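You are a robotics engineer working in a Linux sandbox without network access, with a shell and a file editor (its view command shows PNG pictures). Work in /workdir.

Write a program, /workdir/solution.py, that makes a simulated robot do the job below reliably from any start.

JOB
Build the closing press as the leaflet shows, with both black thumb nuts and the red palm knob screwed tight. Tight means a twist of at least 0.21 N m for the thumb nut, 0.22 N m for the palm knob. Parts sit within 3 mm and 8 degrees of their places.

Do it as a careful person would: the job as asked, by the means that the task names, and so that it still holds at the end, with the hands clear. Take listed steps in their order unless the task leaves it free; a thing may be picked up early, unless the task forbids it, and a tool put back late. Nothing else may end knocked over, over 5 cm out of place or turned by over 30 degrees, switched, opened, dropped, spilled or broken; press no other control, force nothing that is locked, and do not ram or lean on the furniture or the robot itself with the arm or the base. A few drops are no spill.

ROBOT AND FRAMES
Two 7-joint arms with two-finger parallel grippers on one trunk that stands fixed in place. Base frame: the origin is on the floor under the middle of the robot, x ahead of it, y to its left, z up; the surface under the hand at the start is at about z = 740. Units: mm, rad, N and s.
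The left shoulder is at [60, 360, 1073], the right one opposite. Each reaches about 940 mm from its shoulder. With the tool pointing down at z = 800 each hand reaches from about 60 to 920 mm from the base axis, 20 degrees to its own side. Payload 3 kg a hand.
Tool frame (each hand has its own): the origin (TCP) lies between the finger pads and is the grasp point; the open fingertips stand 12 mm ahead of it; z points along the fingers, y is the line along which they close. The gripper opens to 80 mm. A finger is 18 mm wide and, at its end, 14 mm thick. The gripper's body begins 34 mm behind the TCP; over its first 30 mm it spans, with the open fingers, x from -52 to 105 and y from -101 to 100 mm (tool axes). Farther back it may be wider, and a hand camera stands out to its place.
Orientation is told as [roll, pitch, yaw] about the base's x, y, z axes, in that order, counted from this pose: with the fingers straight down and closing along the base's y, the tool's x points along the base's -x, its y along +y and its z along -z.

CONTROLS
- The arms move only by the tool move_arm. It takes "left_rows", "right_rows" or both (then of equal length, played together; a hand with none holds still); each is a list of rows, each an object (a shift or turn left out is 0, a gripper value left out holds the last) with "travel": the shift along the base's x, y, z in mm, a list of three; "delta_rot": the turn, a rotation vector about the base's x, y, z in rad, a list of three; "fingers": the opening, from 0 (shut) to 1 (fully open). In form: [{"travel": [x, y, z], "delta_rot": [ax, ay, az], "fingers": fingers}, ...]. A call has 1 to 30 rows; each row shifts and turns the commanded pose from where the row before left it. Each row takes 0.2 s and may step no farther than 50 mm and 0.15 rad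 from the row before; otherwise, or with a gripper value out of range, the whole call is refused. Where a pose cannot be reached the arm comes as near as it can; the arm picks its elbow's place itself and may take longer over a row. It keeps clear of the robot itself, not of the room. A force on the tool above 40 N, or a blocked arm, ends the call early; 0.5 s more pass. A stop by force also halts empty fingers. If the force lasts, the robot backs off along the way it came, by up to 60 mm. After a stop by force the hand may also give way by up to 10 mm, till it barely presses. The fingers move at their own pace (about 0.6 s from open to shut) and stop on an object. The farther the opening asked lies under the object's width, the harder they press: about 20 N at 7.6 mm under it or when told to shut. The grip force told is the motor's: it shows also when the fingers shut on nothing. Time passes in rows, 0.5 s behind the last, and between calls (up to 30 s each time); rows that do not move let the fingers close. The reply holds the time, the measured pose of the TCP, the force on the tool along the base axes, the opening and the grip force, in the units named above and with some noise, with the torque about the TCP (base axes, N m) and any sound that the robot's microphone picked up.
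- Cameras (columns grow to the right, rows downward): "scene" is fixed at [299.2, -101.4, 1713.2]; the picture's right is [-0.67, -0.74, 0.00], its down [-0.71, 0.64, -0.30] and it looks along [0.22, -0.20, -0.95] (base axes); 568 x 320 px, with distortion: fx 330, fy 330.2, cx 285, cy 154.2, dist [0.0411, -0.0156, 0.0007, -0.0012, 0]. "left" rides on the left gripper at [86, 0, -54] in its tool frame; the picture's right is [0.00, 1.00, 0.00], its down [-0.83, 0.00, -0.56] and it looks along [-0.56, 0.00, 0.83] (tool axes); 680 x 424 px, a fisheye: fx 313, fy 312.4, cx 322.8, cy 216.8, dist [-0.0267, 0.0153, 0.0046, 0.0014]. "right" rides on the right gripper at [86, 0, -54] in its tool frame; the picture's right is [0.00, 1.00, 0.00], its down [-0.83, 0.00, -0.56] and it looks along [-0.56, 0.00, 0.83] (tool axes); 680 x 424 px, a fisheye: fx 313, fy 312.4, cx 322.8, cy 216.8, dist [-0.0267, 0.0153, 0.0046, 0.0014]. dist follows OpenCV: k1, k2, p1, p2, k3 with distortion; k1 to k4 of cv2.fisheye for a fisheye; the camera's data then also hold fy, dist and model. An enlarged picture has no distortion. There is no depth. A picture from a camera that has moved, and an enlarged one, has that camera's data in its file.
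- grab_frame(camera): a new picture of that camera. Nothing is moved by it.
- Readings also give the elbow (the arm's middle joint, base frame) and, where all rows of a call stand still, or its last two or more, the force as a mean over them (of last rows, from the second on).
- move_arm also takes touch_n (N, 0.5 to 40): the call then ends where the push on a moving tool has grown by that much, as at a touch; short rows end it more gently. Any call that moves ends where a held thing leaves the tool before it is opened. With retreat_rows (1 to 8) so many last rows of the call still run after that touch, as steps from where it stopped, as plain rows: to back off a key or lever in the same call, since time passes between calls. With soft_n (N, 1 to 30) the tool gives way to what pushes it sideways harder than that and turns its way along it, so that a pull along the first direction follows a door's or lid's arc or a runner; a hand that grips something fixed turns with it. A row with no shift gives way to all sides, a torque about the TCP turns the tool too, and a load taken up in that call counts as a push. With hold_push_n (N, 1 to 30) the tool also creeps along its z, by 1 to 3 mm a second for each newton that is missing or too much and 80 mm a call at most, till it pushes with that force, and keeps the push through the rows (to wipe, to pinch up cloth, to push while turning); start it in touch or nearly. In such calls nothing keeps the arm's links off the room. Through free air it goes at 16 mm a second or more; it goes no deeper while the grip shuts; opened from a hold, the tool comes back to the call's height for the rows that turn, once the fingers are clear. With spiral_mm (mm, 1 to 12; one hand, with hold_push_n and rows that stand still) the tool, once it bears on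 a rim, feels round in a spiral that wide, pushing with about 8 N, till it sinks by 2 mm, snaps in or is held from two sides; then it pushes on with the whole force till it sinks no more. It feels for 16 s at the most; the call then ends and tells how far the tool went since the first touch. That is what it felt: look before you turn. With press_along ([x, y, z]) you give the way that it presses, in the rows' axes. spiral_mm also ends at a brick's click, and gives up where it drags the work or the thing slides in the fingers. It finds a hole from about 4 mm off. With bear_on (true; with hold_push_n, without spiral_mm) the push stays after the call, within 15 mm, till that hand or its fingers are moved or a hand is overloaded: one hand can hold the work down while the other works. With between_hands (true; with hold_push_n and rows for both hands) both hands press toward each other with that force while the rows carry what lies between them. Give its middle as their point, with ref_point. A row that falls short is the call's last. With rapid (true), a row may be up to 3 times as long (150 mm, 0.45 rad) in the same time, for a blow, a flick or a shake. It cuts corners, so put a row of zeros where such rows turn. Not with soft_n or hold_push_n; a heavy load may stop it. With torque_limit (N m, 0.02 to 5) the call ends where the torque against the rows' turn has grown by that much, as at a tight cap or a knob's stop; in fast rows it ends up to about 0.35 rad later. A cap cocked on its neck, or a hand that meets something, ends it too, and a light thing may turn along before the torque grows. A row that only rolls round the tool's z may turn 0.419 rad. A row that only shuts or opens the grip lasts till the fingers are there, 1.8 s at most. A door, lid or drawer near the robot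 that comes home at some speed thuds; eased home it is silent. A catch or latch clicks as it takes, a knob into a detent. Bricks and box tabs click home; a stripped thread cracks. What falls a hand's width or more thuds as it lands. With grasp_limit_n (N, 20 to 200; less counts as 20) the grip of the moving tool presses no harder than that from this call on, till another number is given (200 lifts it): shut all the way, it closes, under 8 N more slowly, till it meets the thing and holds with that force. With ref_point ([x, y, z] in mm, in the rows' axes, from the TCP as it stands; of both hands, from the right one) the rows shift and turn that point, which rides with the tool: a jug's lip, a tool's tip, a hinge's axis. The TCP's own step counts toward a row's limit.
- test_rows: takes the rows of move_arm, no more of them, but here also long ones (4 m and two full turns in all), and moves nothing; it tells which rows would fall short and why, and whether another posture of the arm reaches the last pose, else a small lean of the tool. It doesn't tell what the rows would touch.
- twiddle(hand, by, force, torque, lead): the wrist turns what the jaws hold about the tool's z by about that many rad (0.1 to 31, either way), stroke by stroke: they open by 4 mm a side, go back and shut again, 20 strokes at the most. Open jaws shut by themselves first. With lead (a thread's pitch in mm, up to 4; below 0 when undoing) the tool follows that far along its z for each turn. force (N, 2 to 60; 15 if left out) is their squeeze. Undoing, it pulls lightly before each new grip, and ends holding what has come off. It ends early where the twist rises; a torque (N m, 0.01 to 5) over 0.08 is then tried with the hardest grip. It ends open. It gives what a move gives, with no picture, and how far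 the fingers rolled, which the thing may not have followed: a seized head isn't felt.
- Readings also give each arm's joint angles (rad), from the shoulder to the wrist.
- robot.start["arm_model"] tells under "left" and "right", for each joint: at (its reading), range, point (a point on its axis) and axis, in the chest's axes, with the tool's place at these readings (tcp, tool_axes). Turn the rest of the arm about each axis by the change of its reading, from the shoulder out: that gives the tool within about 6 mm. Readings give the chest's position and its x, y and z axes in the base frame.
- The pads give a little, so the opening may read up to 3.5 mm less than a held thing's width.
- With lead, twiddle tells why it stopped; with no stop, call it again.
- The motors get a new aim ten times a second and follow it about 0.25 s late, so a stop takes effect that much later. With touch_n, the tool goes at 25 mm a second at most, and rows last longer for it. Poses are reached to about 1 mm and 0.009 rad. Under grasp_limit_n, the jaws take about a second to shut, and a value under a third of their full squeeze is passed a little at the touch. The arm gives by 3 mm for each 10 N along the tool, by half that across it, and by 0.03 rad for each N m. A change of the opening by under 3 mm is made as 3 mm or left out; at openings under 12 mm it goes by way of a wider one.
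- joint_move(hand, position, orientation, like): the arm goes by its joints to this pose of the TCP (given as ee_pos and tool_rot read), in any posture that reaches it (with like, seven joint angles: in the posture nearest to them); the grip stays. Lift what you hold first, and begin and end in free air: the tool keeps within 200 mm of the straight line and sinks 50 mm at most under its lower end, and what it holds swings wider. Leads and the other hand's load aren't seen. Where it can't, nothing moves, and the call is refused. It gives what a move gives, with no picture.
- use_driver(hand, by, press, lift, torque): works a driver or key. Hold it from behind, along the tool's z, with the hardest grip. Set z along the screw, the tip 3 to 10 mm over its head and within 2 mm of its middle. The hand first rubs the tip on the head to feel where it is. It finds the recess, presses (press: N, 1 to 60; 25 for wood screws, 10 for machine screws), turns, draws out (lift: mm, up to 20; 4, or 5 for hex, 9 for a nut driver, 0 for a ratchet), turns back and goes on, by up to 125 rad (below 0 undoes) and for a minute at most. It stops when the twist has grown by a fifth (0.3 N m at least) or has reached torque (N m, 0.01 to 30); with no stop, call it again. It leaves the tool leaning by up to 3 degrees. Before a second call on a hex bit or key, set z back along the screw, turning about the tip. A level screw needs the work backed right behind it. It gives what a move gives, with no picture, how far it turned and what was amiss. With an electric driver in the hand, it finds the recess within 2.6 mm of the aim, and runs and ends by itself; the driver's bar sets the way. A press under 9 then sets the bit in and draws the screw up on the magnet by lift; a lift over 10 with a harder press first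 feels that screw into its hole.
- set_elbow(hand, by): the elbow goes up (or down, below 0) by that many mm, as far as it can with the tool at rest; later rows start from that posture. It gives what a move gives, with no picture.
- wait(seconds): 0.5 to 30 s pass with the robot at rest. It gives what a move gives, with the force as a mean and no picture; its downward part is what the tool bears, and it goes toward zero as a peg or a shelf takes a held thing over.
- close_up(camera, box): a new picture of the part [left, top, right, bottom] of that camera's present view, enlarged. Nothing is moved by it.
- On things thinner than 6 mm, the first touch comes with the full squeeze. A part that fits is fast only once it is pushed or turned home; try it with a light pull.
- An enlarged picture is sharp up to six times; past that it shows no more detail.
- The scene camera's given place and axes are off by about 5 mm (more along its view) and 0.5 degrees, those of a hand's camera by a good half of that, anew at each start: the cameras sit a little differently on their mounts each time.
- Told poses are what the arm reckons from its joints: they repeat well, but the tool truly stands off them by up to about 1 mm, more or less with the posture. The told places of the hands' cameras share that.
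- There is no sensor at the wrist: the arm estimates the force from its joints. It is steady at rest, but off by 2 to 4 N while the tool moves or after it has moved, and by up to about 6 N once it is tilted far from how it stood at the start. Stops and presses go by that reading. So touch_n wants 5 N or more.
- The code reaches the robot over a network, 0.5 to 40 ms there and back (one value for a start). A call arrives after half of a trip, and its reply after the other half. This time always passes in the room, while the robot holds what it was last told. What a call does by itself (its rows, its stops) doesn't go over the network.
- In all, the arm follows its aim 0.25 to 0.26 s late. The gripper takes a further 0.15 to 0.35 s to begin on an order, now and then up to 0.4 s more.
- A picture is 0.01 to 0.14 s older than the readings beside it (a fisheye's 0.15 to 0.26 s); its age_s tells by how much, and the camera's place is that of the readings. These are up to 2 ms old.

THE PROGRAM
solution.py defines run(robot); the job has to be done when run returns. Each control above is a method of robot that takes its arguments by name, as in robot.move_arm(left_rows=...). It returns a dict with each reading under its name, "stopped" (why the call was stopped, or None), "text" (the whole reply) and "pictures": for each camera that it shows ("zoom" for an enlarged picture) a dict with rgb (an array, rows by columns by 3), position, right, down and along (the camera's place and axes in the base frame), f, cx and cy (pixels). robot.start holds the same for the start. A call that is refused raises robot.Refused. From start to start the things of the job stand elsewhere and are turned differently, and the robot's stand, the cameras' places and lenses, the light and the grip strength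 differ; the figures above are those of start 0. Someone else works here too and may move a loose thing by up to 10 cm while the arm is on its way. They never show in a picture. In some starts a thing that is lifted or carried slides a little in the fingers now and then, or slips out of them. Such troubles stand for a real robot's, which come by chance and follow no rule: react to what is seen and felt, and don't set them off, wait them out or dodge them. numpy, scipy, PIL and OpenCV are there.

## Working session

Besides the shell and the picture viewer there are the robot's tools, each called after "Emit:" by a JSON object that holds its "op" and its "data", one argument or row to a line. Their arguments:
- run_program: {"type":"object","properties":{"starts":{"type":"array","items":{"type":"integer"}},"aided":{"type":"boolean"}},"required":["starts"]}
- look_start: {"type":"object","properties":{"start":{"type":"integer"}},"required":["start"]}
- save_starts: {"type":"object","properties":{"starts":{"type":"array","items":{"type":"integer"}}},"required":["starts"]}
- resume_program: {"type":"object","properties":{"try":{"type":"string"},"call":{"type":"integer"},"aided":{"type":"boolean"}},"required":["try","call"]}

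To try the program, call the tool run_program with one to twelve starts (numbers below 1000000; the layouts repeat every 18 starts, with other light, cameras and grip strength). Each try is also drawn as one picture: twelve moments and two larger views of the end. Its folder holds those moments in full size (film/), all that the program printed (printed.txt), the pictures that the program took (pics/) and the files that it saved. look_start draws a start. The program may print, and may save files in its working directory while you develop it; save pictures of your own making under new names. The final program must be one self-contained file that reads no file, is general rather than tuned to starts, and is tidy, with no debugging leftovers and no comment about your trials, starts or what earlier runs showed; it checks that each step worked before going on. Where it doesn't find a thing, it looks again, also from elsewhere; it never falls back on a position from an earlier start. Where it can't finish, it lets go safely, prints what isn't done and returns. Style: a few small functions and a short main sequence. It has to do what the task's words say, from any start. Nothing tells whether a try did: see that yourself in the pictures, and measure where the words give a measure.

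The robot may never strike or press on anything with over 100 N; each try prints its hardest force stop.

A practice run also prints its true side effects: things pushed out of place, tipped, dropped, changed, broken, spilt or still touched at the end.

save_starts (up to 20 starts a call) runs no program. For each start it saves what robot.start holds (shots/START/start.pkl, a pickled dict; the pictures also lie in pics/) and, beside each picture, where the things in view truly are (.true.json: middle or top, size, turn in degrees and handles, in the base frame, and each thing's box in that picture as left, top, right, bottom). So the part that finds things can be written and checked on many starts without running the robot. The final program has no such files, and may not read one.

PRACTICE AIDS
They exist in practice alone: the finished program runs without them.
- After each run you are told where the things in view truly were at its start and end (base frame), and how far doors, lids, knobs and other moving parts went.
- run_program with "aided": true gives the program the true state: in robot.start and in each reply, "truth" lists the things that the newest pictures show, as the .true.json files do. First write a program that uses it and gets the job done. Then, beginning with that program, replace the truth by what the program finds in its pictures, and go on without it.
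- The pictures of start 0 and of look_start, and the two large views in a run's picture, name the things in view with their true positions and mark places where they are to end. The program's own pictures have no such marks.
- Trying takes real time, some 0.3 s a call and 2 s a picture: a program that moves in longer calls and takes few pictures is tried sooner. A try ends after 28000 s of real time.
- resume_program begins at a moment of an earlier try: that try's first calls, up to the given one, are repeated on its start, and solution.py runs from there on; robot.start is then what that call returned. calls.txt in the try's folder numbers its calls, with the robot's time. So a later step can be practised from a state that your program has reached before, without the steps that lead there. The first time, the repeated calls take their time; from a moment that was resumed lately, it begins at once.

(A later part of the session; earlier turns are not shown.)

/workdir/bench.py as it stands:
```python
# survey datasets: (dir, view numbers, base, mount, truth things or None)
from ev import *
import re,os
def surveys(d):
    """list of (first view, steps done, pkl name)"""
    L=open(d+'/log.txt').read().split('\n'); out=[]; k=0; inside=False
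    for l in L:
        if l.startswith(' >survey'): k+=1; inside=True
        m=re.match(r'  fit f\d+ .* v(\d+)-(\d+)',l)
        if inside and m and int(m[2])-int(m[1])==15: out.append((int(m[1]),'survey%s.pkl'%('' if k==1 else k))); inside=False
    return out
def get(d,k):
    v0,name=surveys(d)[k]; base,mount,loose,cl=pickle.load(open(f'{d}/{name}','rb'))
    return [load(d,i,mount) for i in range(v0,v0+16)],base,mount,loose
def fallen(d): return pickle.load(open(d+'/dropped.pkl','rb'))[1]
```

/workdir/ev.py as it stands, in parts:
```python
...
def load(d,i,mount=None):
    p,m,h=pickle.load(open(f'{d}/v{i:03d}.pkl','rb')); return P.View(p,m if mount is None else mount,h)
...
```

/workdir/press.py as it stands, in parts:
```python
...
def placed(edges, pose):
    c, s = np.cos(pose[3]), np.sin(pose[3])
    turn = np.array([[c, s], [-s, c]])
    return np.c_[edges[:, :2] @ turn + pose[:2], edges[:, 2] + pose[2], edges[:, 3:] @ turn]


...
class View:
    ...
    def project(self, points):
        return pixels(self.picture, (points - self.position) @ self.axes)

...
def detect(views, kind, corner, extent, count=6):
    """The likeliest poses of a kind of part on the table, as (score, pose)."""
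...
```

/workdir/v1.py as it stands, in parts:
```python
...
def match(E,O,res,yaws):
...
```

View /workdir/pics/t.png

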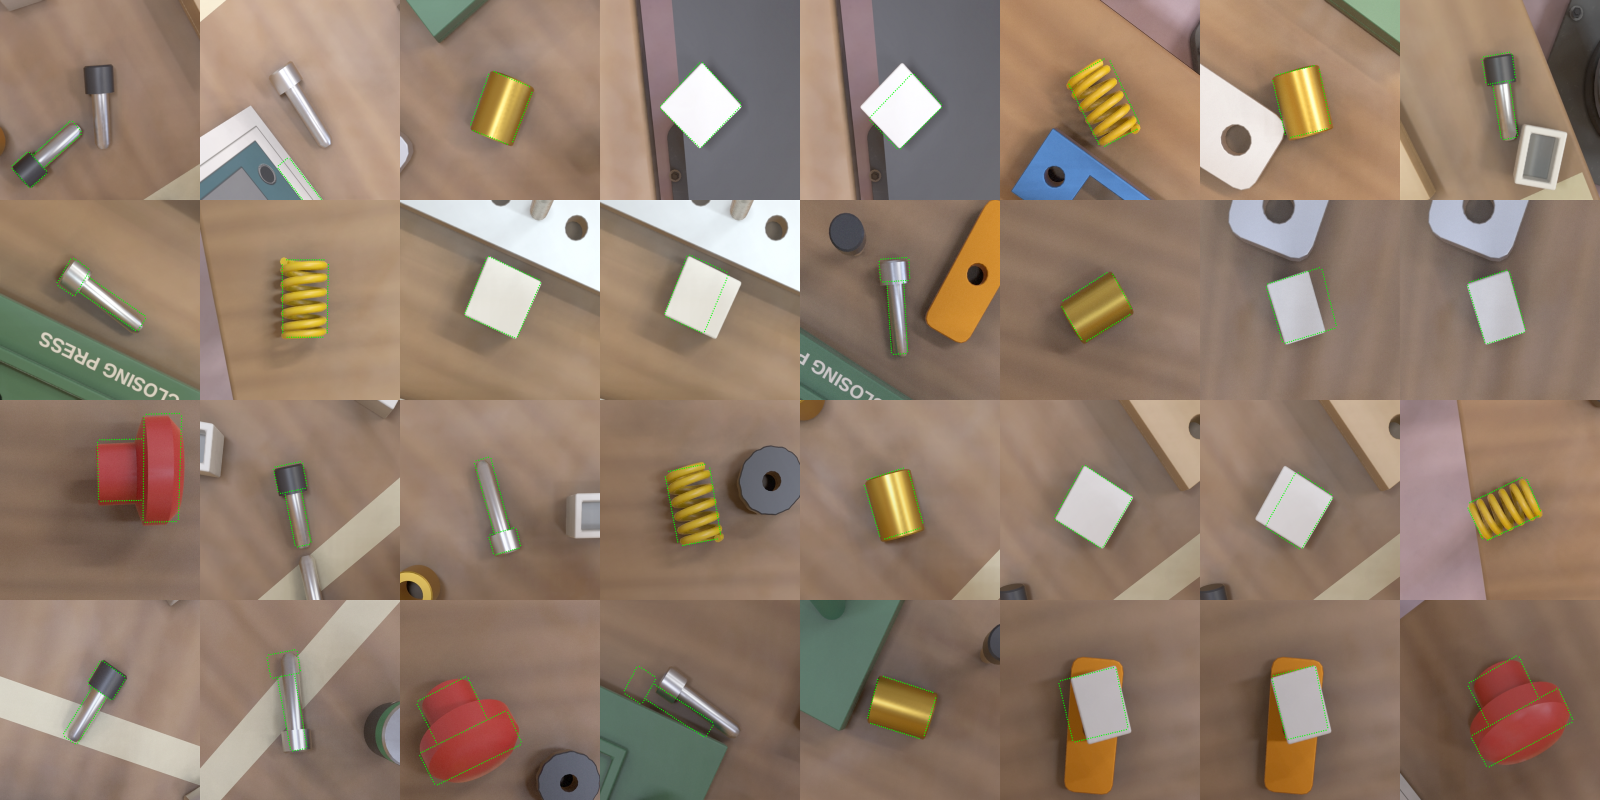

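```bash
cd /workdir; cat > idt.py <<'EOF'
from bench import *
import collections
ims=[]; FA=collections.defaultdict(list); TR=collections.defaultdict(list)
mode=sys.argv[1]
for d in sorted(glob.glob('runs/016_*')):
    T=fallen(d); seen=set()
    for name,at,a,b in pickle.load(open(d+'/close.pkl','rb')):
        if at[2]<700: continue
        t=[t for t in T if t['name']==name and np.allclose(t['centre'],at)]
        v=load(d,a); z=load(d,b); V=[dict(v=v,z=z)[c] for c in mode]
        for K in P.FALLEN:
            if K.upright.name==name and (not t or t[0]['tilt']>45):
                F=P.detect(V,K,at[:2]-45,(90,90),3); F=[f for f in F if np.linalg.norm(f[1][:2]-at[:2])<(15 if t else 45)]
                if not F: continue
                s,p=F[0]; q=[P.fit([z],K.edges,p+[0,0,0,a],2.5) for a in (0,np.pi)]
                TR[K.name+str(K.size[1])].append('%.2f(%.2f/%.2f)'%(s,q[0][1],q[1][1]))
                if s>0.15 and (name in('punch','return spring') or name not in seen and name=='locating pin'):
                    im=gam(z.picture['rgb'])[...,::-1].copy()
                    for u in z.project(P.placed(K.edges,p)[:,:3]): cv2.circle(im,tuple(u.astype(int).tolist()),2,(0,255,0),-1)
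                    ims.append(cv2.resize(im,(200,200),interpolation=cv2.INTER_AREA))
            elif name not in seen:
                for s,p in P.detect(V,K,at[:2]-45,(90,90),2):
                    if all(np.hypot(*(p[:2]-t['centre'][:2]))>max(t['size'])/2+4 for t in T) and name!='palm knob': FA[K.name+str(K.size[1])].append(round(s,2))
        seen.add(name)
for k in TR: print(k,' '.join(TR[k]),'  false',np.array(sorted(FA[k])[::-1][:4]))
while len(ims)%8: ims.append(0*ims[0])
cv2.imwrite('pics/t.png',np.vstack([np.hstack(ims[i:i+8]) for i in range(0,len(ims),8)]))
EOF
python idt.py zzz; python idt.py zzv
```

```text
fallen locating pin14 0.45(0.63/0.35) 0.46(0.64/0.22) 0.44(0.81/0.38) 0.48(0.54/0.33) 0.47(0.57/0.24) 0.48(0.59/0.18) 0.43(0.64/0.40)   false [0.26 0.15 0.15 0.14]
fallen punch14 0.41(0.51/0.22) 0.40(0.54/0.25) 0.41(0.55/0.22) 0.41(0.64/0.26) 0.34(0.55/0.29) 0.41(0.45/0.33) 0.45(0.40/0.20) 0.41(0.54/0.21) 0.40(0.58/0.25) 0.39(0.68/0.25) 0.37(0.56/0.26) 0.41(0.41/0.29)   false [0.19 0.18 0.18 0.18]
fallen stop collar21.6 0.60(0.65/0.65) 0.54(0.57/0.57) 0.55(0.46/0.46) 0.56(0.46/0.46) 0.61(0.49/0.49) 0.59(0.65/0.65) 0.52(0.80/0.80) 0.51(0.75/0.75) 0.44(0.80/0.80) 0.48(0.71/0.71)   false [0.08 0.08 0.08 0.08]
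fallen lock nest26 0.28(0.99/0.99) 0.68(0.98/0.98) 0.67(0.98/0.98) 0.44(0.38/0.38) 0.65(0.98/0.98) 0.66(0.98/0.98) 0.45(0.46/0.46) 0.45(0.41/0.41)   false [0.26 0.18 0.17 0.14]
fallen lock nest19 0.18(0.50/0.50) 0.43(0.49/0.49) 0.42(0.49/0.49) 0.67(0.98/0.98) 0.43(0.49/0.49) 0.42(0.49/0.49) 0.66(0.50/0.50) 0.65(0.50/0.50)   false [0.3  0.19 0.16 0.16]
fallen palm knob44 0.02(0.01/0.01) 0.01(0.03/0.03) 0.01(0.03/0.03) 0.01(0.01/0.01) 0.01(0.01/0.01) 0.44(0.51/0.18) 0.47(0.52/0.15) 0.01(0.10/0.04) 0.02(0.11/0.03) 0.02(0.10/0.05) 0.24(0.23/0.13) 0.24(0.24/0.11) 0.23(0.18/0.08)   false [0.06 0.03 0.03 0.03]
fallen return spring21.6 0.28(0.42/0.42) 0.26(0.47/0.47) 0.28(0.47/0.47) 0.27(0.15/0.15) 0.24(0.48/0.48) 0.35(0.46/0.46) 0.28(0.42/0.42)   false [0.07 0.07 0.06 0.06]
fallen locating pin14 0.39(0.63/0.27) 0.41(0.64/0.26) 0.42(0.81/0.36) 0.43(0.60/0.28) 0.43(0.57/0.24) 0.40(0.59/0.24) 0.42(0.64/0.40)   false [0.24 0.23 0.13 0.13]
fallen punch14 0.34(0.51/0.22) 0.34(0.54/0.25) 0.36(0.55/0.22) 0.33(0.40/0.26) 0.38(0.55/0.35) 0.27(0.45/0.30) 0.39(0.40/0.20) 0.34(0.54/0.24) 0.34(0.43/0.22) 0.31(0.35/0.22) 0.34(0.56/0.26) 0.32(0.38/0.29)   false [0.18 0.17 0.17 0.17]
fallen stop collar21.6 0.62(0.65/0.65) 0.56(0.57/0.57) 0.56(0.49/0.49) 0.57(0.46/0.46) 0.62(0.49/0.49) 0.61(0.65/0.65) 0.53(0.80/0.80) 0.52(0.75/0.75) 0.50(0.80/0.80) 0.51(0.71/0.71)   false [0.08 0.08 0.08 0.07]
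fallen lock nest26 0.28(0.99/0.99) 0.67(0.98/0.98) 0.66(0.98/0.98) 0.44(0.38/0.38) 0.66(0.98/0.98) 0.66(0.98/0.98) 0.44(0.46/0.46) 0.45(0.41/0.41)   false [0.26 0.17 0.17 0.13]
fallen lock nest19 0.18(0.50/0.50) 0.43(0.49/0.49) 0.42(0.49/0.49) 0.67(0.98/0.98) 0.44(0.49/0.49) 0.43(0.49/0.49) 0.64(0.50/0.50) 0.63(0.50/0.50)   false [0.3  0.19 0.16 0.16]
fallen palm knob44 0.02(0.01/0.01) 0.01(0.03/0.03) 0.01(0.04/0.04) 0.01(0.01/0.01) 0.01(0.01/0.01) 0.42(0.51/0.18) 0.44(0.52/0.15) 0.01(0.13/0.02) 0.02(0.11/0.03) 0.08(0.08/0.02) 0.24(0.21/0.14) 0.25(0.24/0.11) 0.23(0.18/0.08)   false [0.11 0.06 0.03 0.03]
fallen return spring21.6 0.32(0.42/0.42) 0.33(0.47/0.47) 0.34(0.47/0.47) 0.28(0.45/0.45) 0.30(0.48/0.48) 0.42(0.46/0.46) 0.34(0.42/0.42)   false [0.07 0.07 0.06 0.06]
```

View /workdir/pics/t.png

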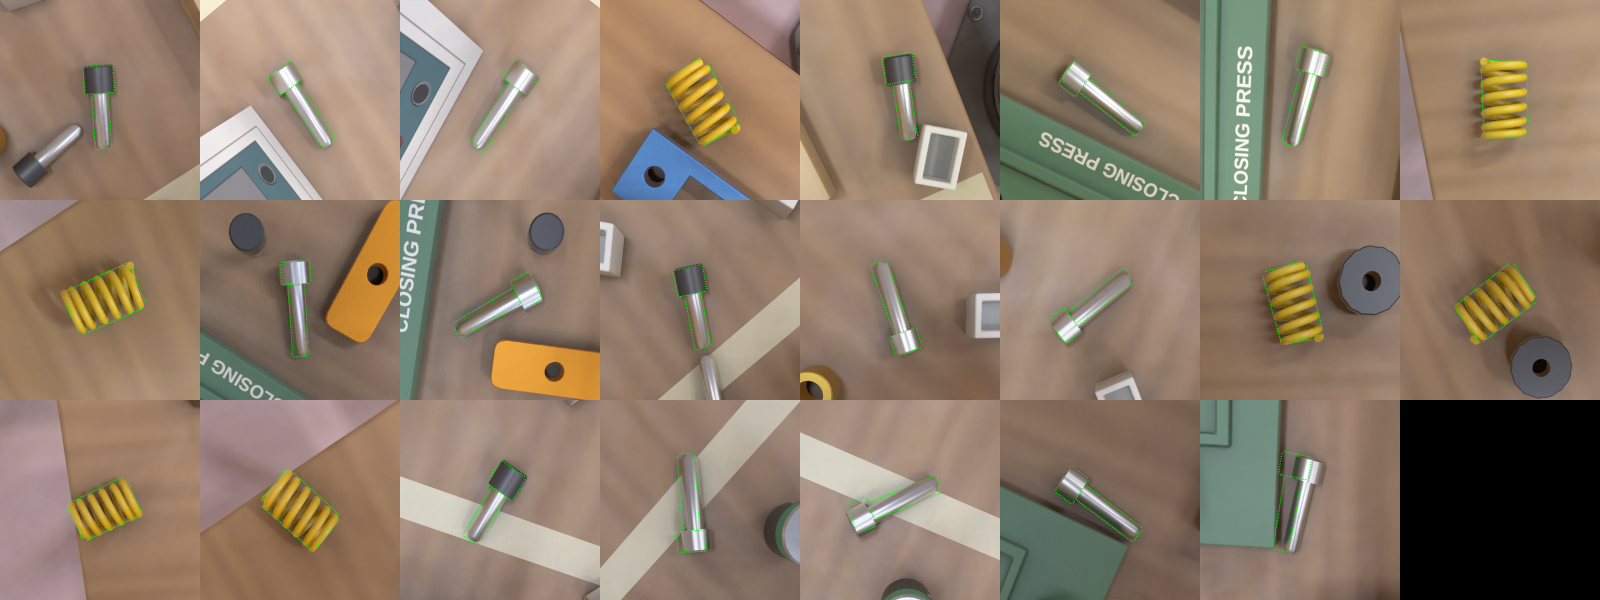

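```bash
cd /workdir; python - <<'EOF'
import re,glob,collections,numpy as np
H=collections.defaultdict(list); txt=collections.Counter()
for d in sorted(glob.glob('runs/014_*')):
    cur=None
    for l in open(d+'/log.txt'):
        m=re.match(r' >lower t\d+ #\d+ \((\D+) \[(.*)\]\)',l)
        if m: cur=[m[1],np.array(m[2].split(),float),[]]; H[m[1]].append(cur[2]); continue
        if cur and ('grasp_limit' in l or 'FAILED' in l): cur=None
        m=re.search(r'-> \[([^]]*)\]',l)
        if cur and m and ('touch_n' in l or 'spiral' in l):
            p=np.array(m[1].split(),float)
            if 'spiral' in l: cur[2].append('S%.1f'%(p[2]-cur[1][2])); t=re.sub(r'.*gf\d+ ','',l); txt[re.sub(r'[-\d.]+','#',t)[:400]]+=1
            elif 'stopped' in l: cur[2].append('t%.1f'%(p[2]-cur[1][2]))
        if not cur and "'touch_n': 10" in l and 'stopped' in l: print(d,l[:150])
for k,v in H.items(): print(k,len(v),[' '.join(a) for a in v if a])
for t,n in txt.items(): print(n,t)
EOF
```

```text
die block 10 ['t-0.1', 't0.0', 't-0.2', 't0.3', 't-0.1', 't3.3 S-0.1', 't0.3', 't2.0 S-0.5']
locating pin 20 ['t0.8', 't0.2', 't-0.1', 't-0.3', 't-0.3', 't-0.2', 't0.9', 't0.1', 't0.4', 't-0.2', 't0.1']
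lock nest 21 ['t2.5', 't0.0', 't0.1', 't-0.1', 't0.1', 't0.2', 't0.2', 't6.4 t5.9', 't0.3', 't0.5', 't15.0 S0.1', 't15.3 S-0.1', 't15.0 S0.3', 't15.4 S0.1', 't0.1']
stop collar 20 []
return spring 19 []
ram plate 9 ['t0.8 t0.7']
thumb nut 18 ['t0.3', 't0.8', 't0.6', 't0.8', 't0.6', 't0.2', 't0.0', 't8.2 S0.3', 't0.4', 't0.8', 't0.4', 't0.3', 't0.6', 't0.3', 't7.8 S7.8 t7.8 t7.8', 't0.7', 't7.9 S0.1']
punch 15 ['t0.4', 't-0.2']
keeper bar 7 ['t20.8 S-0.1', 't-0.4', 't-0.2', 't2.6 t2.6']
palm knob 6 ['t0.5', 't0.4', 't0.2', 't0.4', 't0.4', 't0.4']
8 el[ # # #] stopped in row # (right hand): it sank and bears again, or is held from two sides; the commanded pose is now the measured one {"right joints allow a turn about the tool's z of": [#, #], 'the right tool went since the first touch': [#, #, #], 'stopped in row # (right hand)': 'it sank and bears again, or is held from two sides; the commanded pose is now the measured one'}

2 el[ # # #]  {"right joints allow a turn about the tool's z of": [#, #], 'the right tool went since the first touch': [#, #, #]}
```

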